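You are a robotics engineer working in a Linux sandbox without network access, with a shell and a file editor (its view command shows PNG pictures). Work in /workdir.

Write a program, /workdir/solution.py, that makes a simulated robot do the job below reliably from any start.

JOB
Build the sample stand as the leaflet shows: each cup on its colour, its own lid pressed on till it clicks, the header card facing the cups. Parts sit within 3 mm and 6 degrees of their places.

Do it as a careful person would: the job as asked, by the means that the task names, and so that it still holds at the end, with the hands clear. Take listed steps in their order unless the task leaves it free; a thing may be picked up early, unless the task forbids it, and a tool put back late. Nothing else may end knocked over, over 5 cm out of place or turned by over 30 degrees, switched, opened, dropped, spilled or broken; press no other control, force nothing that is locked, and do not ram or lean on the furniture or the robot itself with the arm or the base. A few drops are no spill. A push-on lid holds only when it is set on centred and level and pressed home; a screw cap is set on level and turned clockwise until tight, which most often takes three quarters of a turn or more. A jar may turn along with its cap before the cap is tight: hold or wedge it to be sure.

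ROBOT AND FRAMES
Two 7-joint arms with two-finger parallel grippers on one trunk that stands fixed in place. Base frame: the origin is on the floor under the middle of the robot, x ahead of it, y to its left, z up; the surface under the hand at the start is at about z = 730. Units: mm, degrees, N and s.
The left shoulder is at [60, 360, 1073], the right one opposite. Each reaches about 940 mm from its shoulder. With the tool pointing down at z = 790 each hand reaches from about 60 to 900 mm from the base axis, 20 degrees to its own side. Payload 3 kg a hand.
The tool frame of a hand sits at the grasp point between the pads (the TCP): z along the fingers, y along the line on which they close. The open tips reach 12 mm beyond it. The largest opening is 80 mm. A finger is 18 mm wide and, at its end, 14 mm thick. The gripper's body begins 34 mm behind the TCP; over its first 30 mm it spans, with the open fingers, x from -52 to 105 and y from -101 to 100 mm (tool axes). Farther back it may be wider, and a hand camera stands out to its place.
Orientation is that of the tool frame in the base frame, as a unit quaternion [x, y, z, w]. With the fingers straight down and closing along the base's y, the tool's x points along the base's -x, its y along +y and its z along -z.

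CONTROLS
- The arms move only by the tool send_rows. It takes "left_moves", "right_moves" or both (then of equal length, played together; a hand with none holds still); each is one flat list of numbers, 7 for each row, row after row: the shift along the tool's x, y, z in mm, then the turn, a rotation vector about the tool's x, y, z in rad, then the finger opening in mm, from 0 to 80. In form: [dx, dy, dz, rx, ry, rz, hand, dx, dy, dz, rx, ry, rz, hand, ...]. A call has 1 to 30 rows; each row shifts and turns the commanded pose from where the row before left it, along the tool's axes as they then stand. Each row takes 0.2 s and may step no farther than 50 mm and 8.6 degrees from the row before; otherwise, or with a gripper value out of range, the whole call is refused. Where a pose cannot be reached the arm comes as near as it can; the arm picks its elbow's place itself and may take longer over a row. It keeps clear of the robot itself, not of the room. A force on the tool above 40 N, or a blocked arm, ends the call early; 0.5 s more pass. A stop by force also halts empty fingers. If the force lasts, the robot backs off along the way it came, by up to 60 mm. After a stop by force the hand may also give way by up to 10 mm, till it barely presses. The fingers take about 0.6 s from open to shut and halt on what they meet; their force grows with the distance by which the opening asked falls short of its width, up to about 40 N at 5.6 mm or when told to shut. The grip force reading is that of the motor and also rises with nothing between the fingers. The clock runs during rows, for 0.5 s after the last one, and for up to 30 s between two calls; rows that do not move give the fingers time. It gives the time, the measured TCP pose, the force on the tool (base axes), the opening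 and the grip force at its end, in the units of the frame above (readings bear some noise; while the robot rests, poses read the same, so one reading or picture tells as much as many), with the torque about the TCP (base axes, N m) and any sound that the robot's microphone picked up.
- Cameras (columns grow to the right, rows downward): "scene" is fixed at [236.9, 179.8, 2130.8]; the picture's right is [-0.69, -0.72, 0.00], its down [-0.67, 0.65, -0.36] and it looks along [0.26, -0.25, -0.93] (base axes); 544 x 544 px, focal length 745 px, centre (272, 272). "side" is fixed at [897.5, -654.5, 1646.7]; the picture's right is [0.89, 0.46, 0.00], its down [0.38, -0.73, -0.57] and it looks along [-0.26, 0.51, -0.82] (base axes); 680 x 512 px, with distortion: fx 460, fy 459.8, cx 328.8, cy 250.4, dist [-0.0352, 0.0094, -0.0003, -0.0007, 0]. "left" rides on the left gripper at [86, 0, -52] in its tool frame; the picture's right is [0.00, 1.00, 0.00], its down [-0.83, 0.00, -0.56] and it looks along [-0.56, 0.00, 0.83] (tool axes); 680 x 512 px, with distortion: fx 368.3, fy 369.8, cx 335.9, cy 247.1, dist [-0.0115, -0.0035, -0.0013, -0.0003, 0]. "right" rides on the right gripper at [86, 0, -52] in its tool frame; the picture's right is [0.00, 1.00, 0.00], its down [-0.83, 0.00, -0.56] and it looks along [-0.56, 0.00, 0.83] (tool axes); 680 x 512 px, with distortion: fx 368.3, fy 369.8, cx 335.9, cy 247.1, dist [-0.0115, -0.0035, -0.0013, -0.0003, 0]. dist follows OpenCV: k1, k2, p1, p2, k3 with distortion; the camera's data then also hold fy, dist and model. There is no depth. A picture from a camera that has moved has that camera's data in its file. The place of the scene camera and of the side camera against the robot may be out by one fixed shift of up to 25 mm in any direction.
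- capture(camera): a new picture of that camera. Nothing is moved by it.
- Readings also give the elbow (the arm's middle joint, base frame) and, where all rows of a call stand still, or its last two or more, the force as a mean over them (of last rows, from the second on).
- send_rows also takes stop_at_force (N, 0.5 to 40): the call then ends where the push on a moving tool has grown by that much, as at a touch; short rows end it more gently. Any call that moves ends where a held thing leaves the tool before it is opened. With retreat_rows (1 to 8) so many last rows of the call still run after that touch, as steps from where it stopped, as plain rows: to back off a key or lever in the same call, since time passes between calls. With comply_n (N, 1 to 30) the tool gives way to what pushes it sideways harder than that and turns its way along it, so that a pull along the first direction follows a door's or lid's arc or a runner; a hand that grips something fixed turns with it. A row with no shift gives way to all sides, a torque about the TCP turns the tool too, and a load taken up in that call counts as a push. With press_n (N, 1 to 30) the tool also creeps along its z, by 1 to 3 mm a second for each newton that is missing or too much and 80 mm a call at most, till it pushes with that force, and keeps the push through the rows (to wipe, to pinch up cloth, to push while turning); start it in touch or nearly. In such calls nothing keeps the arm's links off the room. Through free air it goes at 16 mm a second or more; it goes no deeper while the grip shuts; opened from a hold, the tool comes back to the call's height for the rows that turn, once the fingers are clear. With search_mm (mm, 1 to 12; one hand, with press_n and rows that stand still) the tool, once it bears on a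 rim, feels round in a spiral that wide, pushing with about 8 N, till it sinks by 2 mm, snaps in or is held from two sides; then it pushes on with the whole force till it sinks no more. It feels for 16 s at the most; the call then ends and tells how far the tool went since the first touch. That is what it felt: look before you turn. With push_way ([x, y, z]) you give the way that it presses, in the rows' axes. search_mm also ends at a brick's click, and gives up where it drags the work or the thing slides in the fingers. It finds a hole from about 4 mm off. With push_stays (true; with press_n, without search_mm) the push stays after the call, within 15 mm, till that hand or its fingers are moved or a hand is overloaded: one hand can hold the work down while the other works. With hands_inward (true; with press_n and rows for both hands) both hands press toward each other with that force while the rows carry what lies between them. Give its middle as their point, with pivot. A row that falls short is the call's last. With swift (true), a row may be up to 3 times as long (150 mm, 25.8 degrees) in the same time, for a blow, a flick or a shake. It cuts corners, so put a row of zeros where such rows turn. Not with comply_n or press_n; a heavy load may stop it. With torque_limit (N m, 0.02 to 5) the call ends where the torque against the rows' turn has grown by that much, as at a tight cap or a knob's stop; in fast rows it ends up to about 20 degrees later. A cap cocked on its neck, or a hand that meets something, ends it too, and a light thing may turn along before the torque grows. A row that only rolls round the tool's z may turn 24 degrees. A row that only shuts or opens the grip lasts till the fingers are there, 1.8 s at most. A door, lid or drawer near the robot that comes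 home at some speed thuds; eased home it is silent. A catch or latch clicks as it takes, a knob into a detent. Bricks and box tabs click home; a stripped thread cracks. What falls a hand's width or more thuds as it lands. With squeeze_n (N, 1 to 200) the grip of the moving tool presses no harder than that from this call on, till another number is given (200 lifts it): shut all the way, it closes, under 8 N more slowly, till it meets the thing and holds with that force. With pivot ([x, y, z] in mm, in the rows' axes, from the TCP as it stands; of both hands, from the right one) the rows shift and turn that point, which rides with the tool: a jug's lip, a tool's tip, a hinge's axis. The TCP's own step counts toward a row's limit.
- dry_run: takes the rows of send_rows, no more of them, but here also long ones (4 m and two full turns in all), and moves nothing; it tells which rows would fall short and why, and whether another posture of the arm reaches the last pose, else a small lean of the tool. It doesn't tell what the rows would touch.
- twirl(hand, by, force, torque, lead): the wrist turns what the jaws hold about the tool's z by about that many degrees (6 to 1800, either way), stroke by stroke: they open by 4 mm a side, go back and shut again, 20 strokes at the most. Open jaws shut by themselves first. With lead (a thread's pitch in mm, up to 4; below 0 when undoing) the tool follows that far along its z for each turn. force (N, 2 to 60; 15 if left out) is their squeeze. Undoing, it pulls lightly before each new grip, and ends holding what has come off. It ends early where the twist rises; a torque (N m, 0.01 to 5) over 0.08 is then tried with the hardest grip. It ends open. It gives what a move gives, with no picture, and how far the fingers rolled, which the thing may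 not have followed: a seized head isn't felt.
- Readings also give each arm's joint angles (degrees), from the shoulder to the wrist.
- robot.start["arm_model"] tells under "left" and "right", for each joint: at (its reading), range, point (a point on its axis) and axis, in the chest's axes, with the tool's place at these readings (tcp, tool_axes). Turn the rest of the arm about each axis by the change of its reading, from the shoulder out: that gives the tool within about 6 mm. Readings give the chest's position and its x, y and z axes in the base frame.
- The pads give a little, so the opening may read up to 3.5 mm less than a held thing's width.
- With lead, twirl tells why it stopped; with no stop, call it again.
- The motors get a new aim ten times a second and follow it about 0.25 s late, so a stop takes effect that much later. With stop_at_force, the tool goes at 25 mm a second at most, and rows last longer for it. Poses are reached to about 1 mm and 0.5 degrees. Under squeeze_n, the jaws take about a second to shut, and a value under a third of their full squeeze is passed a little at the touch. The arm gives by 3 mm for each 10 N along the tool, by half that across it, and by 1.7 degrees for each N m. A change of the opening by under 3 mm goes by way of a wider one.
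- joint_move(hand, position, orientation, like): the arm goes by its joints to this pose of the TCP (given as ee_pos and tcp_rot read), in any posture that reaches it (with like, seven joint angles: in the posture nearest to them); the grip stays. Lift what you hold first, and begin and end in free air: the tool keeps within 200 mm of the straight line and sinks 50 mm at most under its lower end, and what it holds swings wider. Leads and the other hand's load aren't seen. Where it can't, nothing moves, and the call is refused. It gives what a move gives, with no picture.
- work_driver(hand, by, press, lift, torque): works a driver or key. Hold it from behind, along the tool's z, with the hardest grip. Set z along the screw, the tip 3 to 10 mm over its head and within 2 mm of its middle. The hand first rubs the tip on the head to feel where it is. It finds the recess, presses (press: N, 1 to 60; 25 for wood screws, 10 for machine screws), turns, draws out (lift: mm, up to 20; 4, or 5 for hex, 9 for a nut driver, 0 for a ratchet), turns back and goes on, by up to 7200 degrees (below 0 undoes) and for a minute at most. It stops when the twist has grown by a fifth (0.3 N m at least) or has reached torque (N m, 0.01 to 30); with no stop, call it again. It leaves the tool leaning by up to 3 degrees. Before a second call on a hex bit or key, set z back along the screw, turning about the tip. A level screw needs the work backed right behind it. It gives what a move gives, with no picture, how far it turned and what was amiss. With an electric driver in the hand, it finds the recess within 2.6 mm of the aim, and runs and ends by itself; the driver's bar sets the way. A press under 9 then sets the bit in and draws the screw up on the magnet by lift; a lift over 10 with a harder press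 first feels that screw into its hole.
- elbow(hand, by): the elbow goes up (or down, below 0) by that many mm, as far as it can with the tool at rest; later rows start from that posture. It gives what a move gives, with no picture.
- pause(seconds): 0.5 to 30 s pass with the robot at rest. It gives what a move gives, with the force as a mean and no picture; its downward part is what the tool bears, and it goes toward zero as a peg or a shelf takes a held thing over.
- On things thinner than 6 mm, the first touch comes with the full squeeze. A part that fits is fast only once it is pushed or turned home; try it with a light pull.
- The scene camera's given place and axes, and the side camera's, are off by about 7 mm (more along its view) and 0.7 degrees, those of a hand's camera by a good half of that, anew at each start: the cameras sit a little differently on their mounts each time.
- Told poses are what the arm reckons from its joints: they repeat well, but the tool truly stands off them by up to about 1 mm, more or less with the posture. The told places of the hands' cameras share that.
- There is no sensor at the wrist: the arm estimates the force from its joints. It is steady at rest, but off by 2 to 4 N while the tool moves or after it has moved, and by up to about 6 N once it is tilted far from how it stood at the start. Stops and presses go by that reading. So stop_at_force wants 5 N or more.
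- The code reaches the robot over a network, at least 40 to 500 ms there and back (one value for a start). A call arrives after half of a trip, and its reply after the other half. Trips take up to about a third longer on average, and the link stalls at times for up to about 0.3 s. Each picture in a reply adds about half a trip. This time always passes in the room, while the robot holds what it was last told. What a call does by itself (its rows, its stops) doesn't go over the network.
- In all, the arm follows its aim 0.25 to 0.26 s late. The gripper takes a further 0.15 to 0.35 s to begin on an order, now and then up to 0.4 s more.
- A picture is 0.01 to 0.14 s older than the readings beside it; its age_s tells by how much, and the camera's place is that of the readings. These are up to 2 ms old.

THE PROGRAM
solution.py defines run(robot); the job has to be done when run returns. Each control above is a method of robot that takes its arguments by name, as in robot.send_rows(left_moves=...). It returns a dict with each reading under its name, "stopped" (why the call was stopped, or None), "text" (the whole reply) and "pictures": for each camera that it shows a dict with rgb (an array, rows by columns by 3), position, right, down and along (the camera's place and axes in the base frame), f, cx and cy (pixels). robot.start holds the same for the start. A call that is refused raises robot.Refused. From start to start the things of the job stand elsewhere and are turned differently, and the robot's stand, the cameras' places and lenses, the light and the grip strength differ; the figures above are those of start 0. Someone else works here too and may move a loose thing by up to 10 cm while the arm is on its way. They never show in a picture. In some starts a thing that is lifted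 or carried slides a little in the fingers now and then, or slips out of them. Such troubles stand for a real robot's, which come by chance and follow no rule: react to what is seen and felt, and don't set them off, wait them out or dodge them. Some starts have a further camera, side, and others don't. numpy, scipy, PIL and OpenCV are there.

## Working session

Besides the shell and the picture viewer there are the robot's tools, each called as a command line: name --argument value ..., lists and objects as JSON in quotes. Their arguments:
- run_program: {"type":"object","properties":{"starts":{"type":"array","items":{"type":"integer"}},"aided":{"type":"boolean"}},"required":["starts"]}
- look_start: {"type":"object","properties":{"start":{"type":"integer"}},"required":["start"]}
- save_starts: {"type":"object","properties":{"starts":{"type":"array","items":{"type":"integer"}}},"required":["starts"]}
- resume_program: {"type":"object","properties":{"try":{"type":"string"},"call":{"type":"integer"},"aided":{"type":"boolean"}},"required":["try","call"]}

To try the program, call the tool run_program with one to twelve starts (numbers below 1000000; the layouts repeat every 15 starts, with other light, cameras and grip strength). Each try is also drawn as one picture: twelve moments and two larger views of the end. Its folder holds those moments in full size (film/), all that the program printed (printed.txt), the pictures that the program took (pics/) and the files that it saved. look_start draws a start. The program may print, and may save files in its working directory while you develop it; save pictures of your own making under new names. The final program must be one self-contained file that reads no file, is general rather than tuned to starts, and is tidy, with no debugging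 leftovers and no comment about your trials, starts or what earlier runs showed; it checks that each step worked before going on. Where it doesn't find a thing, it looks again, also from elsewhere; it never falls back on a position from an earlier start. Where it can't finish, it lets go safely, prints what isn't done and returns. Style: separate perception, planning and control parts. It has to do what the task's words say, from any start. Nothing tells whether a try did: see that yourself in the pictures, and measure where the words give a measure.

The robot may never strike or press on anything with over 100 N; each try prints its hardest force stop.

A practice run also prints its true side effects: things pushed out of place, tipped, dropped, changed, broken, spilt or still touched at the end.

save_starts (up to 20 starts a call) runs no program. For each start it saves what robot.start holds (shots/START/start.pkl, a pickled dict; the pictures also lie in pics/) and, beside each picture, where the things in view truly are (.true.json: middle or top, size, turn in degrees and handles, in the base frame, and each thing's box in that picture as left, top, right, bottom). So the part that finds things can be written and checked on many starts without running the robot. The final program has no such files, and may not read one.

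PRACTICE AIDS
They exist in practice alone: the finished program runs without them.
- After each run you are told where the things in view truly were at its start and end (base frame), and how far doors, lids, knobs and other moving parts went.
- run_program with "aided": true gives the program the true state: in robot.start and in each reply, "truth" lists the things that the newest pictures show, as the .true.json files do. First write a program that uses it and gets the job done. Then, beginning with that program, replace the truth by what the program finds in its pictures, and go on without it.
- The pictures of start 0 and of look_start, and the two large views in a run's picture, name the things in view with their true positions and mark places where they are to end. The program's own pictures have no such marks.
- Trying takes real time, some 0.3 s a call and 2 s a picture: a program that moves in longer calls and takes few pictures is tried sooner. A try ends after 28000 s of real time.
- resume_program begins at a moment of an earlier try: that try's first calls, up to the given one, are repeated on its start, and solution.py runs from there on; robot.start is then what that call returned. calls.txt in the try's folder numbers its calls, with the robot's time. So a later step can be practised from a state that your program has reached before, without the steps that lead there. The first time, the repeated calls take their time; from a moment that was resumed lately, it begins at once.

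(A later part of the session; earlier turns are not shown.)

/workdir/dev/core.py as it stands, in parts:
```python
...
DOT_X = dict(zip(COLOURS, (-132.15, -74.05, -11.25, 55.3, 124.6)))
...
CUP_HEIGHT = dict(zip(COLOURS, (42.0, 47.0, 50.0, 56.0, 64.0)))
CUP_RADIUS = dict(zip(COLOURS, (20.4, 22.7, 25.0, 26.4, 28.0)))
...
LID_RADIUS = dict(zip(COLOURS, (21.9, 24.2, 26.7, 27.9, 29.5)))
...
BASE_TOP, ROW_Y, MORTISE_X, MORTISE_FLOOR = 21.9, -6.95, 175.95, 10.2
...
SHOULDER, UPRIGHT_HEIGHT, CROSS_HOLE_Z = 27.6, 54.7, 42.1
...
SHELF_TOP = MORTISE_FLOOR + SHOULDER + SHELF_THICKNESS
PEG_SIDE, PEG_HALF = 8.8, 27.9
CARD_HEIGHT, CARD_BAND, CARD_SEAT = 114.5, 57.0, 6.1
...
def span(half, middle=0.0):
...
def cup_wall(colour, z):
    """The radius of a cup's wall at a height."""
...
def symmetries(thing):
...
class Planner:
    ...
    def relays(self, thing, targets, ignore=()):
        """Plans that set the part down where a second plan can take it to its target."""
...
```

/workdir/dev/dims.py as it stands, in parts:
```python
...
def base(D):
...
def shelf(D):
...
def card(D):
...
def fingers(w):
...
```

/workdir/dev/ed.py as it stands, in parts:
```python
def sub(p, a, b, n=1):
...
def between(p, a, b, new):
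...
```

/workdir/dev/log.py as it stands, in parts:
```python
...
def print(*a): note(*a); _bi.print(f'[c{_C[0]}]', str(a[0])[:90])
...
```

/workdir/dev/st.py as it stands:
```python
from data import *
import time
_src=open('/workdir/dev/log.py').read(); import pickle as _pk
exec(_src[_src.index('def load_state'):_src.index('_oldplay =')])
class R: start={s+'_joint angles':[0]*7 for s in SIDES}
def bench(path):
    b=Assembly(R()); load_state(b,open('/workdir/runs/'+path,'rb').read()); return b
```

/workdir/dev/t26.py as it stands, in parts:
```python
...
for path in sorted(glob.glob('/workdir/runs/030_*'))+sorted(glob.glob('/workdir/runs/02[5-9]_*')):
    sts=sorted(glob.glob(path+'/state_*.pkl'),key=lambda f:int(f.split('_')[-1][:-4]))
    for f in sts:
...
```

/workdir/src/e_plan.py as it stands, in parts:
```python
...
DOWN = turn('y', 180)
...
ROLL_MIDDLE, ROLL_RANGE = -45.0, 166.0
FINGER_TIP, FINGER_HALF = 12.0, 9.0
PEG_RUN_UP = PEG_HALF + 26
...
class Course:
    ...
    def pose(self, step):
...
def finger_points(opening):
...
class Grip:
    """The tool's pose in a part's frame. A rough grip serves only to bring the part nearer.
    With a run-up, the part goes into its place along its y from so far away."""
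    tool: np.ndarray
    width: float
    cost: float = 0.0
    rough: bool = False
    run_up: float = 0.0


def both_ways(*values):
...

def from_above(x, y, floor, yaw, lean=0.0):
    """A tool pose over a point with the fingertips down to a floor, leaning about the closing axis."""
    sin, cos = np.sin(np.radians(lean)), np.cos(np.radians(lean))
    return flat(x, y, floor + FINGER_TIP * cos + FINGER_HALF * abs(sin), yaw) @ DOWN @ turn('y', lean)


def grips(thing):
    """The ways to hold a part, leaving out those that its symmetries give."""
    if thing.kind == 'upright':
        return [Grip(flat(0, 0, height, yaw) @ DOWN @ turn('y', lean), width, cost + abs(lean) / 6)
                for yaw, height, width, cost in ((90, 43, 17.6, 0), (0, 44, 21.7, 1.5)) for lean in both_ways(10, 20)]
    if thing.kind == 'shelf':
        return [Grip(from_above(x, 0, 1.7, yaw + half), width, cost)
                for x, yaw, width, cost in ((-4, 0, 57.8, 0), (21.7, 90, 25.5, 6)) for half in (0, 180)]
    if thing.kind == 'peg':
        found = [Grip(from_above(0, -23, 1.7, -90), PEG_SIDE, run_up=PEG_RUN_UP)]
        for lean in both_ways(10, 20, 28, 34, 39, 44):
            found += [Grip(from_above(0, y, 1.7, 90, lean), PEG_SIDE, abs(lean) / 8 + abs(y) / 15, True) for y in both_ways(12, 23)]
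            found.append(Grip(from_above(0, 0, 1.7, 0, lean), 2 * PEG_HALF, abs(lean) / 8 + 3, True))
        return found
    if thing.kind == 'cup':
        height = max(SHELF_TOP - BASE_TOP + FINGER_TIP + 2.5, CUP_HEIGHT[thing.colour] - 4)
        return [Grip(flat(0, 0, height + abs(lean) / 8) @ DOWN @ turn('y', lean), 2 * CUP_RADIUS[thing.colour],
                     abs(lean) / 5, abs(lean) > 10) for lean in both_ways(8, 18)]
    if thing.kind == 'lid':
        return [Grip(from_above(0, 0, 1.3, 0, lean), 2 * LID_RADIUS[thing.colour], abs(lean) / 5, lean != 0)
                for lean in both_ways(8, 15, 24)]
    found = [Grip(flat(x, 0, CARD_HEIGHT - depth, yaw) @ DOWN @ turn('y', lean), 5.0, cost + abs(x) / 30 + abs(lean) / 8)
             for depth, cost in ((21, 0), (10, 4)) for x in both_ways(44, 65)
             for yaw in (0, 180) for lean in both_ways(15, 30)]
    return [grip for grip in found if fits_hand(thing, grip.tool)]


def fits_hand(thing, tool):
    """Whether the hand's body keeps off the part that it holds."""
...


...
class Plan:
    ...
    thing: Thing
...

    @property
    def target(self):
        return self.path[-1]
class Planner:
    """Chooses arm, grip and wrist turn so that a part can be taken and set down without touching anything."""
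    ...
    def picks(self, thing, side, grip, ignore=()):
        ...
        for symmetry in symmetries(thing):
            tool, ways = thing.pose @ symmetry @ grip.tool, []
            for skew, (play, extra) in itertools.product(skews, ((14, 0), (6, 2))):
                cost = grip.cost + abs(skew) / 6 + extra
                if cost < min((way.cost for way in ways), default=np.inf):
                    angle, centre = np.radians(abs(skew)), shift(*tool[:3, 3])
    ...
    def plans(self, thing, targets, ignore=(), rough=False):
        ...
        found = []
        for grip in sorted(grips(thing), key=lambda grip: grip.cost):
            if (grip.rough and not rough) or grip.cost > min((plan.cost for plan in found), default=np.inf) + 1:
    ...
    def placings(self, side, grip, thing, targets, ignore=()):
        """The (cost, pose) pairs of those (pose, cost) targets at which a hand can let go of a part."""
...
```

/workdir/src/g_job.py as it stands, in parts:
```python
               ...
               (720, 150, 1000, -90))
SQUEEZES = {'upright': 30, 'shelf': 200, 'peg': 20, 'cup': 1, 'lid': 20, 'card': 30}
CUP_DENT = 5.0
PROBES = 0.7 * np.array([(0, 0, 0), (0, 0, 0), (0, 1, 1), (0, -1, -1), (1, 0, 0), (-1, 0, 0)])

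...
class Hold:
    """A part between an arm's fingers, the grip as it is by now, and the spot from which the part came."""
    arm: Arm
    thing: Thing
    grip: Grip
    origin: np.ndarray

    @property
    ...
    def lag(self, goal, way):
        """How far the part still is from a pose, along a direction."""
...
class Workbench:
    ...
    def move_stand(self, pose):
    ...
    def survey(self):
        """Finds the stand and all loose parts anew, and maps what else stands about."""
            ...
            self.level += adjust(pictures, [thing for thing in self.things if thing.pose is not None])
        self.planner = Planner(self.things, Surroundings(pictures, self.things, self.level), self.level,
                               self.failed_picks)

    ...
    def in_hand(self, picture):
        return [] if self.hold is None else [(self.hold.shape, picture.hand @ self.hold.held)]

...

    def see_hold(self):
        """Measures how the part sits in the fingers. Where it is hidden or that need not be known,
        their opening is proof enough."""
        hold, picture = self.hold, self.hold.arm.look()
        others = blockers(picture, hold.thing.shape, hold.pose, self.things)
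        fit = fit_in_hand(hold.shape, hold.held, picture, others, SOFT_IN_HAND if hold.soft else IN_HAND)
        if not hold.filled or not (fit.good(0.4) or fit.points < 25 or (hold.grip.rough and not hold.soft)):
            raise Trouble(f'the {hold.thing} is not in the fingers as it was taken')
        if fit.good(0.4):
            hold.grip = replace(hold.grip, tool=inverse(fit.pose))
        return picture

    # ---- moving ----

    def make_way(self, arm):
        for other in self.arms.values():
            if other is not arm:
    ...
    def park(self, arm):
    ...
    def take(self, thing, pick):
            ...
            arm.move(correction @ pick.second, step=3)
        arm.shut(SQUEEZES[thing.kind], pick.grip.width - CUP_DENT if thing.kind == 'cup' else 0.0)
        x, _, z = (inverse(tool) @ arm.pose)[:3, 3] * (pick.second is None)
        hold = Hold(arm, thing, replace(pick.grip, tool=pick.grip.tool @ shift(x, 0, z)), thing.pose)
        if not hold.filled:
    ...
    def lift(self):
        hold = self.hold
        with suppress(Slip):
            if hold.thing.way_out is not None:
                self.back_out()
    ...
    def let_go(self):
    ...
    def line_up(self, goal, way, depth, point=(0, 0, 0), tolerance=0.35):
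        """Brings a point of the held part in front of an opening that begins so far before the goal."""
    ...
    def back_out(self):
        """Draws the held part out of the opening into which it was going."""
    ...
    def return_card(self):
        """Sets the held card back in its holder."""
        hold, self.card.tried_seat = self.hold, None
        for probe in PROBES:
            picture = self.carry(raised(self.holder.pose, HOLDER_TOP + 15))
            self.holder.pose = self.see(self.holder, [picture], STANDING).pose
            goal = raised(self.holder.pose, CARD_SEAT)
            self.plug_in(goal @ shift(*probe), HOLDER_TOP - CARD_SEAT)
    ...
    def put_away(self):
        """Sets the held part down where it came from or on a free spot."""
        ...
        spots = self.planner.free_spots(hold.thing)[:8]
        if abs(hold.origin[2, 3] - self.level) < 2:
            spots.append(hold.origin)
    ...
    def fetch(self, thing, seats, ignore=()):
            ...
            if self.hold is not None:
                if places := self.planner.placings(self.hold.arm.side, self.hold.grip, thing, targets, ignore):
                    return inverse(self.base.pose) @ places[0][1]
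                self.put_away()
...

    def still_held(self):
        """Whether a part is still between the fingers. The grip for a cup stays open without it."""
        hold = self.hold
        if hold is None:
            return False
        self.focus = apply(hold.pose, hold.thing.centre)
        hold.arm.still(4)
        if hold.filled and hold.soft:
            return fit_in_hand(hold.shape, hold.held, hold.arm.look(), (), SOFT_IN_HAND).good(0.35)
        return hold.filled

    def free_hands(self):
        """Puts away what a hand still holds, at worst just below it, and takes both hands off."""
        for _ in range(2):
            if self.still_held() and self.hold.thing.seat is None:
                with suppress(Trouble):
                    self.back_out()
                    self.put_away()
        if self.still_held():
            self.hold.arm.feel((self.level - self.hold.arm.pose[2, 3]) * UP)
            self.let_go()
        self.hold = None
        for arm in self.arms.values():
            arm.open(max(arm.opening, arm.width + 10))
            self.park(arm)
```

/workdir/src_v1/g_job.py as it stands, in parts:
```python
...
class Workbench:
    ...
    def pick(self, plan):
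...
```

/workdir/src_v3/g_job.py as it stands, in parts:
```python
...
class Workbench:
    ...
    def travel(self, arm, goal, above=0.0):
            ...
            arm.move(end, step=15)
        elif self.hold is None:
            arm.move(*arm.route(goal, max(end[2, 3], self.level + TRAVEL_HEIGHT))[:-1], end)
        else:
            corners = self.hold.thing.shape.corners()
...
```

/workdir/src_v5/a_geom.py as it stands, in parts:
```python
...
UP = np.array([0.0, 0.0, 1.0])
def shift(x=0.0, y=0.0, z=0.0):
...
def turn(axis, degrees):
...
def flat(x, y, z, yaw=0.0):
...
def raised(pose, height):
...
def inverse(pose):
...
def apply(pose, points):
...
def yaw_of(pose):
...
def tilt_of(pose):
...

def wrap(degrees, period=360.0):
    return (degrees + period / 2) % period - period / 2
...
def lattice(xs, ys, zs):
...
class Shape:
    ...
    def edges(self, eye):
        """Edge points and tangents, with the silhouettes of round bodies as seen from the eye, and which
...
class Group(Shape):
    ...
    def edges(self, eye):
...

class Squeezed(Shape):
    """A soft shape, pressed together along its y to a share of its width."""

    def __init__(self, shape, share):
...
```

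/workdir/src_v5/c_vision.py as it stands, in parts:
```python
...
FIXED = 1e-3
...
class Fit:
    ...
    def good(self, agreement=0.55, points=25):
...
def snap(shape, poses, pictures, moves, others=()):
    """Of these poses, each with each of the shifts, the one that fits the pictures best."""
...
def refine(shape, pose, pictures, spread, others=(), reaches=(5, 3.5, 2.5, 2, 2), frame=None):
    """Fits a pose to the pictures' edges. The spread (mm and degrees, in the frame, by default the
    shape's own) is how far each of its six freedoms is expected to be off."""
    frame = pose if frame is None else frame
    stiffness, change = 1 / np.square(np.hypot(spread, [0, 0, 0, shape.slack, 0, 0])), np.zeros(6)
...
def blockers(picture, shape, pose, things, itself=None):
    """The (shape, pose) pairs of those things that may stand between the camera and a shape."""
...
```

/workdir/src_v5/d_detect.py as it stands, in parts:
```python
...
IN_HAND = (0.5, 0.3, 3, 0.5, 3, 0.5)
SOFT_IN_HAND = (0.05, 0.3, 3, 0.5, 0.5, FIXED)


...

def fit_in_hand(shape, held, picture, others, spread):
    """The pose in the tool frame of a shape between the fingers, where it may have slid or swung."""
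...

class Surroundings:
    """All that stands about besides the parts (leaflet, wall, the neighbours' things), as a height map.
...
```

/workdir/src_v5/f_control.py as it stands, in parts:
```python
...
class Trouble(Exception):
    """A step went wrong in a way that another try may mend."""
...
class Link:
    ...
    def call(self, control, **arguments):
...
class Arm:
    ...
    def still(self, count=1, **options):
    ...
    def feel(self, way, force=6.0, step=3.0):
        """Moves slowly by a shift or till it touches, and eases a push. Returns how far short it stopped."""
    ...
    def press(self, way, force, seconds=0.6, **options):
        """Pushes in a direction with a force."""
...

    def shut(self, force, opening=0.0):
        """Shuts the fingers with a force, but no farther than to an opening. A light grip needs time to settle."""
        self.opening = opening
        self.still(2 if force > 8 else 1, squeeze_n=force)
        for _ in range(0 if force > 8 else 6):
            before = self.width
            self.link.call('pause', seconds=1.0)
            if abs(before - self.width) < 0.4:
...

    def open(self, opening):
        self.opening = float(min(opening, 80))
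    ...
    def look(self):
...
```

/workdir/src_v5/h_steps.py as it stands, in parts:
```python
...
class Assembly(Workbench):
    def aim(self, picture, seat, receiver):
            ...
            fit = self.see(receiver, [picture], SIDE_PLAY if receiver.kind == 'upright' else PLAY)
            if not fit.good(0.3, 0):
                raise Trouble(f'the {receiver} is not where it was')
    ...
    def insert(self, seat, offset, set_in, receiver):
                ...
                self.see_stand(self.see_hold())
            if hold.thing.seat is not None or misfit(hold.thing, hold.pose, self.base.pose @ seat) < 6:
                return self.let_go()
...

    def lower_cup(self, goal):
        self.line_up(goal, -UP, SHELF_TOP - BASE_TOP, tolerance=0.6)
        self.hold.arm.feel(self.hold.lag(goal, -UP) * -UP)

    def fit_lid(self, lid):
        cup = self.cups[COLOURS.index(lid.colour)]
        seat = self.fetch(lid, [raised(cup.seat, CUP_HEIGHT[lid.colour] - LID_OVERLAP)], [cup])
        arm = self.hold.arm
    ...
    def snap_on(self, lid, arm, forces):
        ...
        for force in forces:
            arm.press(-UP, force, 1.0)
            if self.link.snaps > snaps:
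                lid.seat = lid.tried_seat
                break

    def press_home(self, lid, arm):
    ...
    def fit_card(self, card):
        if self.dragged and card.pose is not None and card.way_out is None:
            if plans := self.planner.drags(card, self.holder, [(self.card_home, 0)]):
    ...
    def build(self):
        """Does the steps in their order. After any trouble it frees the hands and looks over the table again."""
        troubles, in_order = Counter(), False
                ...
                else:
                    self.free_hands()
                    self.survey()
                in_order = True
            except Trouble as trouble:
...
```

```bash
cd /workdir/dev; python3 - <<'EOF'
from ed import *
# geometry: no squeezed shapes any more
between('src/a_geom.py', '\n\nclass Squeezed(Shape):', None, '')
sub('src/a_geom.py', '''def wrap(degrees''', '''def levelled(pose):
    return flat(*pose[:3, 3], yaw_of(pose))


def wrap(degrees''')

# vision
sub('src/c_vision.py', '''    """Fits a pose to the pictures' edges. The spread (mm and degrees, in the frame, by default the
    shape's own) is how far each of its six freedoms is expected to be off."""
    frame = pose if frame is None else frame''', '''    """Fits a pose to the pictures' edges. The spread (mm and degrees, in the frame, by default a level
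    one at the shape) is how far each of its six freedoms is expected to be off."""
    frame = levelled(pose) if frame is None else frame''')

sub('src/d_detect.py', 'SOFT_IN_HAND = (0.05, 0.3, 3, 0.5, 0.5, FIXED)\n', '')
between('src/d_detect.py', 'def fit_in_hand', 'class Surroundings', '''def fit_in_hand(shape, held, picture, others):
    """The pose in the tool frame of a shape between the fingers, where it may have slid or swung."""
    hand = picture.hand
    fit = refine(shape, hand @ held, [picture], IN_HAND, others, (8, 6, 4, 3, 2, 2), hand)
    if not fit.good(0.7, 0):
        swings = [hand @ turn('y', angle) @ held for angle in sorted(range(-48, 49, 3), key=abs)]
        slides = lattice(np.arange(-6, 6.1, 0.75), np.arange(-4, 30, 0.6), [0]) @ [hand[:3, 0], -UP, UP]
        start = snap(shape, swings, [picture], slides, others)
        slid = refine(shape, start, [picture], IN_HAND, others, (6, 4, 3, 2, 2), hand)
        if slid.good(fit.agreement + 0.1):
            fit = slid
    return Fit(inverse(hand) @ fit.pose, fit.agreement, fit.points)


''')

# planning
sub('src/e_plan.py', 'FINGER_TIP, FINGER_HALF = 12.0, 9.0', 'FINGER_TIP, FINGER_HALF, PAD_HEEL = 12.0, 9.0, 4.8')
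sub('src/e_plan.py', '''    With a run-up, the part goes into its place along its y from so far away."""
    tool: np.ndarray
    width: float
    cost: float = 0.0
    rough: bool = False
    run_up: float = 0.0
''', '''    With a run-up, the part goes into its place along its y from so far away. The fingers stop at the closed opening."""
    tool: np.ndarray
    width: float
    cost: float = 0.0
    rough: bool = False
    run_up: float = 0.0
    closed: float = 0.0
''')
between('src/e_plan.py', 'def from_above', 'def fits_hand', '''def tip_depth(lean):
    """How far the fingertips reach below the tool's centre when it leans about the closing axis."""
    return FINGER_TIP * np.cos(np.radians(lean)) + FINGER_HALF * abs(np.sin(np.radians(lean)))


def from_above(x, y, floor, yaw, lean=0.0):
    """A tool pose over a point with the fingertips down to a floor."""
    return flat(x, y, floor + tip_depth(lean), yaw) @ DOWN @ turn('y', lean)


def upright_grips(_):
    found = []
    for yaw, height, width, cost in ((90, 43, 17.6, 0), (0, 44, 21.7, 1.5)):
        found += [Grip(flat(0, 0, height, yaw) @ DOWN @ turn('y', lean), width, cost + abs(lean) / 6)
                  for lean in both_ways(10, 20)]
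        found += [Grip(flat(0, 0, 38, yaw) @ DOWN @ turn('y', lean) @ shift(z=-11), width, cost + abs(lean) / 6, True)
                  for lean in both_ways(30, 38, 45, 52)]
    return found


def shelf_grips(_):
    return [Grip(from_above(x, 0, 1.7, yaw + half), width, cost)
            for x, yaw, width, cost in ((-4, 0, 57.8, 0), (21.7, 90, 25.5, 6)) for half in (0, 180)]


def peg_grips(_):
    found = [Grip(from_above(0, -23, 1.7, -90), PEG_SIDE, run_up=PEG_RUN_UP)]
    for lean in both_ways(10, 20, 28, 34, 39, 44):
        found += [Grip(from_above(0, y, 1.7, 90, lean), PEG_SIDE, abs(lean) / 8 + abs(y) / 15, True)
                  for y in both_ways(12, 23)]
        found.append(Grip(from_above(0, 0, 1.7, 0, lean), 2 * PEG_HALF, abs(lean) / 8 + 3, True))
    return found


def cup_grips(cup):
    """A cup's wall bears no squeeze, so the pads only just touch it, under the rim."""
    found = []
    for lean in both_ways(8, 18, 28, 38, 47, 55):
        heel = CUP_HEIGHT[cup.colour] - 4.0 - abs(lean) / 25
        height = heel - PAD_HEEL / np.cos(np.radians(lean))
        rough = abs(lean) > 10 or height - tip_depth(lean) < SHELF_TOP - BASE_TOP - 4
        found.append(Grip(flat(0, 0, height) @ DOWN @ turn('y', lean), 2 * CUP_RADIUS[cup.colour], abs(lean) / 5, rough,
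                          closed=2 * cup_wall(cup.colour, heel) - 1.35))
    return found


def lid_grips(lid):
    return [Grip(from_above(0, 0, 1.3, 0, lean), 2 * LID_RADIUS[lid.colour], abs(lean) / 5, lean != 0)
            for lean in both_ways(8, 15, 24, 33, 42)]


def card_grips(card):
    found = [Grip(flat(x, 0, CARD_HEIGHT - depth, yaw) @ DOWN @ turn('y', lean), 5.0, cost + abs(x) / 30 + abs(lean) / 8)
             for depth, cost in ((21, 0), (10, 4)) for x in both_ways(44, 65)
             for yaw in (0, 180) for lean in both_ways(15, 30)]
    return [grip for grip in found if fits_hand(card, grip.tool)]


def grips(thing):
    """The ways to hold a part, the easiest first, leaving out those that its symmetries give."""
    ways = {'upright': upright_grips, 'shelf': shelf_grips, 'peg': peg_grips, 'cup': cup_grips, 'lid': lid_grips,
            'card': card_grips}
    return sorted(ways[thing.kind](thing), key=lambda grip: grip.cost)


''')
sub('src/e_plan.py', 'sorted(grips(thing), key=lambda grip: grip.cost)', 'grips(thing)', 0)
sub('src/e_plan.py', '''            tool, ways = thing.pose @ symmetry @ grip.tool, []
''', '''            tool, ways = thing.pose @ symmetry @ grip.tool, []
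            if abs(tool[2, 1]) > 0.17 or tool[2, 3] - tip_depth(180 - tilt_of(tool)) < self.level:
                continue
''')

# control
between('src/f_control.py', '    def shut(self', '    def open(self', '''    def shut(self, force, opening=0.0):
        """Shuts the fingers with a force, but no farther than to an opening, and lets them come to rest."""
        self.opening = opening
        self.still(2, squeeze_n=force)
        self.link.call('pause', seconds=0.8)

''')

# job
sub('src/g_job.py', "'cup': 1, 'lid': 20, 'card': 30}\nCUP_DENT = 5.0\n", "'cup': 200, 'lid': 20, 'card': 30}\n")
between('src/g_job.py', '''    @property
    def soft(self):''', '''    @property
    def filled''', '')
sub('src/g_job.py', '''    """A part between an arm's fingers, the grip as it is by now, and the spot from which the part came."""
    arm: Arm
    thing: Thing
    grip: Grip
    origin: np.ndarray
''', '''    """A part between an arm's fingers, the grip as it is by now and as it was planned, and where the part came from."""
    arm: Arm
    thing: Thing
    grip: Grip
    planned: Grip
    origin: np.ndarray
''')
sub('src/g_job.py', '[(self.hold.shape, picture.hand @ self.hold.held)]', '[(self.hold.thing.shape, picture.hand @ self.hold.held)]')
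between('src/g_job.py', '    def see_hold(self):', '    # ---- moving', '''    def see_hold(self):
        """Measures how the part sits in the fingers. Where it is hidden or that need not be known,
        their opening is proof enough, if they shut on it."""
        hold, picture = self.hold, self.hold.arm.look()
        others = blockers(picture, hold.thing.shape, hold.pose, self.things)
        fit = fit_in_hand(hold.thing.shape, hold.held, picture, others)
        felt = not hold.grip.closed and (fit.points < 25 or hold.grip.rough)
        if not hold.filled or not (fit.good(0.5) or felt):
            raise Trouble(f'the {hold.thing} is not in the fingers as it was taken')
        if fit.good(0.5):
            hold.grip = replace(hold.grip, tool=inverse(fit.pose))
        if not hold.grip.rough and tilt_of(hold.planned.tool @ hold.held) > 15:
            raise Trouble(f'the {hold.thing} has swung in the fingers')
        return picture

''')
sub('src/g_job.py', "pick.grip.width - CUP_DENT if thing.kind == 'cup' else 0.0)", "pick.grip.closed)")
sub('src/g_job.py', "tool=pick.grip.tool @ shift(x, 0, z)), thing.pose)", "tool=pick.grip.tool @ shift(x, 0, z)), pick.grip, thing.pose)")
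sub('src/g_job.py', '''        hold, self.card.tried_seat = self.hold, None
''', '''        hold, self.card.tried_seat = self.hold, None
        if not self.planner.placings(hold.arm.side, hold.grip, self.card, [(raised(self.holder.pose, CARD_SEAT), 0)],
                                     [self.holder]):
            raise Trouble('the holder of the card is out of reach')
''')
sub('src/g_job.py', '''        if abs(hold.origin[2, 3] - self.level) < 2:''', '''        if abs(hold.origin[2, 3] - self.level) < 2 and tilt_of(hold.origin) < 2:''')
sub('src/g_job.py', '''                if places := self.planner.placings(self.hold.arm.side, self.hold.grip, thing, targets, ignore):
                    return''', '''                hold = self.hold
                if hold.thing is thing and (places := self.planner.placings(hold.arm.side, hold.grip, thing, targets, ignore)):
                    return''')
between('src/g_job.py', '    def still_held(self):', None, '''    def still_held(self):
        """Whether a part is still between the fingers. The grip for a cup stays open without it."""
        hold = self.hold
        if hold is None:
            return False
        self.focus = apply(hold.pose, hold.thing.centre)
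        hold.arm.still(4)
        if hold.filled and hold.grip.closed:
            return fit_in_hand(hold.thing.shape, hold.held, hold.arm.look(), ()).good(0.4)
        return hold.filled

    def free_hands(self):
        """Puts away what a hand still holds, at worst just below it, and takes both hands off."""
        for _ in range(2):
            if self.still_held() and self.hold.thing.seat is None:
                with suppress(Trouble):
                    self.back_out()
                    self.put_away()
        if self.still_held():
            self.hold.arm.feel((self.level - self.hold.arm.pose[2, 3]) * UP)
            self.let_go()
        self.hold = None
        for arm in self.arms.values():
            arm.open(max(arm.opening, arm.width + 10))
            self.park(arm)

    def take_stock(self):
        """Clears the view and looks over the table. The card stays in the hand, as it can't stand by itself."""
        if self.still_held() and self.hold.thing is self.card:
            self.back_out()
        else:
            self.free_hands()
        self.survey()
''')
sub('src/g_job.py', '''        self.planner = Planner(self.things, Surroundings(pictures, self.things, self.level), self.level,
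                               self.failed_picks)''', '''        if self.hold is None:
            surroundings = Surroundings(pictures, self.things, self.level)
            self.planner = Planner(self.things, surroundings, self.level, self.failed_picks)''')

# steps
sub('src/h_steps.py', "if not fit.good(0.3, 0):", "if fit.points > 25 and not fit.good(0.3):")
sub('src/h_steps.py', "self.base.pose @ seat) < 6:", "self.base.pose @ seat) < 7.5:")
sub('src/h_steps.py', '''    def lower_cup(self, goal):
        self.line_up(goal, -UP, SHELF_TOP - BASE_TOP, tolerance=0.6)
        self.hold.arm.feel(self.hold.lag(goal, -UP) * -UP)
''', '''    def lower_cup(self, goal):
        """The fingertips stay above the shelf, so the lowest cup settles the last bit by itself."""
        hold = self.hold
        self.line_up(goal, -UP, SHELF_TOP - BASE_TOP, tolerance=0.6)
        room = apply(hold.arm.pose, finger_points(hold.grip.width))[:, 2].min() - self.level - SHELF_TOP - 1
        hold.arm.feel(min(room, hold.lag(goal, -UP)) * -UP)
''')
sub('src/h_steps.py', '''            arm.press(-UP, force, 1.0)
            if self.link.snaps > snaps:
                lid.seat = lid.tried_seat
                break
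''', '''            if self.link.snaps == snaps:
                arm.press(-UP, force, 1.0)
        if self.link.snaps > snaps:
            lid.seat = lid.tried_seat
''')
sub('src/h_steps.py', '''                    self.free_hands()
                    self.survey()
''', '''                    self.take_stock()
''')
sub('src/h_steps.py', "After any trouble it frees the hands and looks over the table again.", "After any trouble it takes stock anew.")
sub('src/h_steps.py', "if self.dragged and card.pose is not None and card.way_out is None:", "if self.dragged and card.pose is not None and card.way_out is None:")
EOF
cd /workdir; dev/build.sh dev/log.py dev/skip.py; cat dev/t31.py; cat dev/t20.py; cat dev/data.py
```

```text
import re, glob, sys
D = dict(yellow=40.8, green=45.4, red=50, blue=52.8, black=56)
for r in sorted(glob.glob('/workdir/runs/0*')):
    n = int(r.split('/')[-1][:3])
    if n < int(sys.argv[1]) or n in (33, 34): continue
    try: L = open(r + '/log.txt').read().split('\n')
    except FileNotFoundError: L = open(r + '/printed.txt').read().split('\n')
    times = {int(l.split()[0]): float(l.split()[1]) for l in open(r + '/calls.txt')}
    out = []; cur = None; full = []
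    for l in L:
        m = re.match(r'\[c(\d+)', l); c = int(m[1]) if m else 0
        m = re.search(r'TAKE (\w+) (\w+)', l)
        if m: cur = m[1] if m[2] == 'cup' else None; flag = ''; kind = m[1]
        if 'feel short' in l: c0 = c
        if cur and 'left the tool' in l: flag += 'S'
        if cur and 'crack' in l: flag += 'CRACK'
        m = re.search(r'  shut ([\d.]+) ([\d.]+)', l)
        if m and cur:
            out.append(f'{cur[:3]} {D[cur] - float(m[1]):.1f}/{m[2]}{flag}({times[c0+1]-times[c0]:.1f}s,{c-c0-1})'); cur = None
        elif m and kind == 'holed' or m and kind == 'shelf': full.append(m[2])
    print(r.split('/')[-1], full[:1], ' '.join(out))
from st import *
import sys
ims=[]
for path in sys.argv[1:]:
    b=bench(path); im=None
    paths=[]
    for step,thing in b.pending():
        seats={'upright':lambda:b.vacant([flat(x,ROW_Y,MORTISE_FLOOR) for x in span(MORTISE_X)],b.uprights),'shelf':lambda:[flat(0,ROW_Y,MORTISE_FLOOR+SHOULDER)],
          'peg':lambda:b.vacant([flat(x,ROW_Y,MORTISE_FLOOR+CROSS_HOLE_Z-4.4) for x in span(MORTISE_X)],b.pegs),'cup':lambda:[flat(DOT_X[thing.colour],ROW_Y,BASE_TOP)],
          'lid':lambda:[flat(DOT_X[thing.colour],ROW_Y,BASE_TOP+CUP_HEIGHT[thing.colour]-4)],'card':lambda:[shift(0,SLOT_Y,SLOT_FLOOR)]}[thing.kind]()
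        ignore={'shelf':b.uprights,'peg':[b.shelf,*b.uprights],'cup':[b.shelf],'lid':[c for c in b.cups if c.colour==thing.colour],'card':[b.holder]}.get(thing.kind,())
        targets=[(b.base.pose@s@y,0) for s in seats for y in symmetries(thing)]
        t0=time.time(); plans=b.planner.plans(thing,targets,ignore); t1=time.time()
        if not plans:
            print(thing,'no plan'); thing.seat=seats[0]; thing.pose=b.base.pose@seats[0]; continue
        p=plans[0]; thing.pose=None; g=p.pick.grip
        goal=raised(p.target@shift(y=-g.run_up+8*(thing.kind=='card')),{'upright':27,'shelf':42,'peg':8,'cup':40,'lid':24,'card':27}[thing.kind])@g.tool; start=raised(p.pick.tool if p.pick.second is None else p.pick.second,15)
        route_=b.planner.carrying_route(p.pick.side,start,None,goal,thing,inverse(g.tool))
        hs=[(q@inverse(g.tool))[2,3]-b.level for q in route_]
        print(thing,p.pick.side,round(p.cost,1),f'{t1-t0:.1f}s {time.time()-t1:.1f}s',len(route_),'depth',round(CARD_HEIGHT-g.tool[2,3]) if thing.kind=='card' else '', 'h',' '.join(f'{h:.0f}' for h in hs),'roll',round(max(abs(roll(p.pick.side,np.array(route_))))),'margin',round(min(reach_margin(p.pick.side,np.array(route_)))))
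        if im is None: im=cv2.cvtColor(np.clip(Relief(b.things,b.planner.surroundings).heights*2+30,0,255).astype(np.uint8),cv2.COLOR_GRAY2RGB); im=cv2.resize(im,None,fx=2,fy=2,interpolation=0)
        cv2.polylines(im,[np.array([((q[:2,3]-[200,-760])/2)[::-1] for q in route_]).astype(np.int32)],False,{'upright':(255,128,0),'shelf':(255,255,0),'peg':(255,0,255),'cup':(0,255,0),'lid':(0,255,255),'card':(255,0,0)}[thing.kind],1)
        thing.seat=inverse(b.base.pose)@p.target; thing.pose=p.target
    ims.append(im[::-1,::-1].copy())
cv2.imwrite('/tmp/v.png',np.vstack(ims)[...,::-1])
from core import *
import pickle,glob,os
from tr import truth
from mos import load,bright,mosaic
np.set_printoptions(precision=2,suppress=True,linewidth=200)
STARTS=[0,1,2,3,4,6,7,10,11,14]
def survey(s):
    cams={h:Camera() for h in('left','right')}; pics=[]
    for h in('right','left'):
        for i in range(7):
            d=load(f'006_start{s}',f'{h}{i}'); L=d['last']
            tool=shift(*L[h+'_ee_pos']); tool[:3,:3]=Rotation.from_quat(L[h+'_tcp_rot']).as_matrix()
            p=Picture(d['pic'],cams[h],tool,L[h+'_width']); p.name=f'{h}{i}'; pics.append(p)
    return cams,pics
def true_things(s):
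    out=[]
    for t in truth(s%15):
        w=t['name'].split(); kind={'base':'base','shelf':'shelf','upright':'upright','peg':'peg','card':'card','cup':'cup','lid':'lid'}[w[-1]]
        out.append((kind,w[0] if kind in('cup','lid') else None,flat(*t['centre'][:2],730+(6.1 if kind=='card' else 0),t['yaw'])))
    return out
def overlay(p,items,scale=2):
    im=cv2.resize(bright(p.rgb),None,fx=scale,fy=scale,interpolation=cv2.INTER_CUBIC)
    for shape,pose,*oth in items:
        o=Outline(p,shape,pose,oth[0] if oth else ())
        if len(o)<1: continue
        m=o.match(pose,2)
        for u,h in zip(o.place(pose)[1],m.hit): cv2.circle(im,tuple(((u+.5)*scale*4-2).astype(int)),4,(0,255,255) if h else (255,0,0),-1,cv2.LINE_AA,2)
    return im
def kit():
    return [Thing('base',base_shape()),Thing('shelf',shelf_shape()),Thing('card',card_shape())]+[Thing('cup',cup_shape(c),c) for c in COLOURS]+[Thing('upright',upright_shape()) for _ in 'ab']+[Thing('lid',lid_shape(c),c) for c in COLOURS]+[Thing('peg',peg_shape()) for _ in 'ab']
def solved(s):
    cams,pics=survey(s); S=pickle.load(open(f'/workdir/dev/S{s}.pkl','rb')); things=kit()
    for h,c in cams.items(): c.correction=S['cams'][h]; learn_table_tint(c,[p for p in pics if p.camera is c],730)
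    for t,p in zip(things,S['poses']): t.pose=p
    return cams,pics,things,S['level']
def crop(p,shape,pose,others=(),size=60,scale=3,spots=True):
    im=overlay(p,[(shape,pose,others)],scale)
    if spots:
      for tint,sp,w in shape.patches:
        sp=sp[~shape.hides(sp,apply(inverse(pose),p.eye),-.4)]; u,_=p.project(apply(pose,sp)); ok=(lookup(p.tints,u)&BIT[tint]>0)==w
        for q,o in zip(u,ok): cv2.drawMarker(im,tuple(((q+.5)*scale).astype(int)),(0,255,0) if o else (255,0,255),cv2.MARKER_CROSS,6)
    c=(p.project(apply(pose,shape.corners().mean(0)))[0]*scale).astype(int); n=size*scale
    im=cv2.copyMakeBorder(im,n,n,n,n,0); c=np.clip(c,0,np.array(im.shape[1::-1])-2*n); return im[c[1]:c[1]+2*n,c[0]:c[0]+2*n].copy()
```

```bash
cd /workdir/dev; python3 - <<'EOF'
from ed import *
sub('src/g_job.py', '''    """A part between an arm's fingers, the grip as it is by now and as it was planned, and where the part came from."""
    arm: Arm
    thing: Thing
    grip: Grip
    planned: Grip
    origin: np.ndarray
''', '''    """A part between an arm's fingers, the grip as it is by now, and the spot from which the part came."""
    arm: Arm
    thing: Thing
    grip: Grip
    origin: np.ndarray
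''')
sub('src/g_job.py', "tool=pick.grip.tool @ shift(x, 0, z)), pick.grip, thing.pose)", "tool=pick.grip.tool @ shift(x, 0, z)), thing.pose)")
sub('src/g_job.py', '''            hold.grip = replace(hold.grip, tool=inverse(fit.pose))
        if not hold.grip.rough and tilt_of(hold.planned.tool @ hold.held) > 15:
            raise Trouble(f'the {hold.thing} has swung in the fingers')
''', '''            swing = tilt_of(hold.grip.tool @ fit.pose)
            hold.grip = replace(hold.grip, tool=inverse(fit.pose))
            if swing > 14 and not hold.grip.rough:
                raise Trouble(f'the {hold.thing} has swung in the fingers')
''')
EOF
cd /workdir; dev/build.sh dev/log.py dev/skip.py; cd dev; for r in ../runs/03[012]_*; do s=$(ls $r/state_*.pkl 2>/dev/null| sed 's/.*state_//;s/.pkl//' | sort -n | head -1); echo -n "$(basename $r)/state_$s.pkl "; done; echo
cat > t40.py <<'EOF'
from st import *
import sys, re
seen=set()
for r in sorted(glob.glob('/workdir/runs/0[23]*_start*'))[::-1]:
    n=int(r.split('start')[1])%15
    st=sorted(glob.glob(r+'/state_*.pkl'),key=lambda f:int(re.findall(r'(\d+)\.pkl',f)[0]))
    if n in seen or not st: continue
    b=bench(st[0].split('runs/')[1]); 
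    if any(t.seat is not None for t in b.things): continue
    seen.add(n); out=[]
    for t,x in zip(b.uprights,span(MORTISE_X)): t.seat=flat(x,ROW_Y,MORTISE_FLOOR)
    for t,x in zip(b.pegs,span(MORTISE_X)): t.seat=flat(x,ROW_Y,MORTISE_FLOOR+CROSS_HOLE_Z-4.4)
    b.shelf.seat=flat(0,ROW_Y,MORTISE_FLOOR+SHOULDER); b.move_stand(b.base.pose)
    for c in b.cups:
        seat=flat(DOT_X[c.colour],ROW_Y,BASE_TOP); t0=time.time()
        targets=[(b.base.pose@seat@y,0) for y in symmetries(c)]
        plans=b.planner.plans(c,targets,[b.shelf])
        if plans: p=plans[0]; out.append(f'{c.colour[:3]} {p.pick.side[0]} {p.cost:.1f} lean{180-tilt_of(p.pick.grip.tool):.0f}')
        else:
            plans=b.planner.relays(c,targets,[b.shelf]); out.append(f'{c.colour[:3]} RELAY '+(f'{plans[0].cost:.1f} lean{180-tilt_of(plans[0].pick.grip.tool):.0f}' if plans else 'NONE')+f' {time.time()-t0:.0f}s')
        c.seat=seat; b.move_stand(b.base.pose)
    print(n,' | '.join(out),flush=True)
for c in b.cups: print(c, [(round(180-tilt_of(g.tool)),round(CUP_HEIGHT[c.colour]-g.tool[2,3],1),round(g.width-g.closed,1),g.rough) for g in grips(c)[::2]])
EOF
python3 t40.py
```

```text
030_start12/state_33.pkl 030_start13/state_33.pkl 030_start15/state_33.pkl 030_start16/state_33.pkl 030_start17/state_33.pkl 030_start18/state_33.pkl 030_start19/state_55.pkl 030_start21/state_33.pkl 030_start22/state_33.pkl 030_start24/state_33.pkl 030_start25/state_33.pkl 030_start5/state_33.pkl 031_start17/state_50.pkl 031_start24/state_50.pkl 032_start12/state_50.pkl 032_start13/state_50.pkl 032_start17/state_50.pkl 032_start18/state_50.pkl 032_start19/state_50.pkl 032_start21/state_50.pkl 032_start22/state_50.pkl 032_start24/state_50.pkl 032_start25/state_50.pkl 032_start26/state_50.pkl 032_start29/state_50.pkl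 032_start38/state_50.pkl 
8 yel l 0.0 lean0 | gre l 0.0 lean0 | red l 2.3 lean8 | blu l 0.2 lean0 | bla l 0.6 lean0
14 yel l 0.0 lean0 | gre l 0.0 lean0 | red l 0.1 lean0 | blu l 0.4 lean0 | bla l 0.7 lean0
11 yel l 1.7 lean0 | gre l 0.0 lean0 | red l 0.0 lean0 | blu l 0.0 lean0 | bla l 0.0 lean0
10 yel l 0.5 lean0 | gre l 0.2 lean0 | red l 0.0 lean0 | blu l 1.6 lean8 | bla l 0.0 lean0
9 yel l 0.0 lean0 | gre l 0.0 lean0 | red l 0.3 lean0 | blu l 0.0 lean0 | bla l 0.3 lean0
7 yel l 0.6 lean0 | gre l 0.3 lean0 | red l 0.0 lean0 | blu l 0.0 lean0 | bla l 0.0 lean0
6 yel l 0.1 lean0 | gre l 0.0 lean0 | red l 0.2 lean0 | blu l 0.5 lean0 | bla l 0.8 lean0
4 yel l 0.0 lean0 | gre l 0.1 lean0 | red l 0.1 lean0 | blu l 0.4 lean0 | bla l 0.8 lean0
3 yel RELAY 4.0 lean18 1s | gre l 0.3 lean0 | red l 0.9 lean0 | blu l 0.0 lean0 | bla l 0.0 lean0
2 yel l 0.0 lean0 | gre l 0.0 lean0 | red l 0.0 lean0 | blu l 0.0 lean0 | bla l 2.0 lean8
13 yel l 0.0 lean0 | gre r 0.0 lean0 | red l 0.5 lean0 | blu l 0.8 lean0 | bla l 2.8 lean8
12 yel l 0.7 lean0 | gre l 0.4 lean0 | red l 0.1 lean0 | blu l 0.0 lean0 | bla l 0.0 lean0
5 yel l 0.3 lean0 | gre l 0.0 lean0 | red l 1.8 lean8 | blu l 0.2 lean0 | bla l 0.5 lean0
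1 yel l 0.0 lean0 | gre l 0.0 lean0 | red l 1.7 lean8 | blu l 0.0 lean0 | bla l 0.3 lean0
0 yel l 0.0 lean0 | gre r 0.0 lean0 | red l 0.6 lean0 | blu r 0.6 lean0 | bla r 0.6 lean0
yellow cup [(0, np.float64(8.8), np.float64(4.5), np.False_), (8, np.float64(9.2), np.float64(4.5), np.True_), (18, np.float64(9.8), np.float64(4.6), True), (28, np.float64(10.6), np.float64(4.7), True), (38, np.float64(11.6), np.float64(4.8), True), (47, np.float64(12.9), np.float64(4.8), True), (55, np.float64(14.6), np.float64(4.9), True)]
green cup [(0, np.float64(8.8), np.float64(4.5), np.False_), (8, np.float64(9.2), np.float64(4.5), np.False_), (18, np.float64(9.8), np.float64(4.6), True), (28, np.float64(10.6), np.float64(4.7), True), (38, np.float64(11.6), np.float64(4.8), True), (47, np.float64(12.9), np.float64(4.8), True), (55, np.float64(14.6), np.float64(4.9), True)]
red cup [(0, np.float64(8.8), np.float64(4.5), np.False_), (8, np.float64(9.2), np.float64(4.5), np.False_), (18, np.float64(9.8), np.float64(4.6), True), (28, np.float64(10.6), np.float64(4.7), True), (38, np.float64(11.6), np.float64(4.8), True), (47, np.float64(12.9), np.float64(4.8), True), (55, np.float64(14.6), np.float64(4.9), True)]
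blue cup [(0, np.float64(8.8), np.float64(4.5), np.False_), (8, np.float64(9.2), np.float64(4.5), np.False_), (18, np.float64(9.8), np.float64(4.6), True), (28, np.float64(10.6), np.float64(4.7), True), (38, np.float64(11.6), np.float64(4.8), True), (47, np.float64(12.9), np.float64(4.8), True), (55, np.float64(14.6), np.float64(4.9), True)]
black cup [(0, np.float64(8.8), np.float64(4.5), np.False_), (8, np.float64(9.2), np.float64(4.5), np.False_), (18, np.float64(9.8), np.float64(4.6), True), (28, np.float64(10.6), np.float64(4.7), True), (38, np.float64(11.6), np.float64(4.8), True), (47, np.float64(12.9), np.float64(4.9), True), (55, np.float64(14.6), np.float64(4.9), True)]
```

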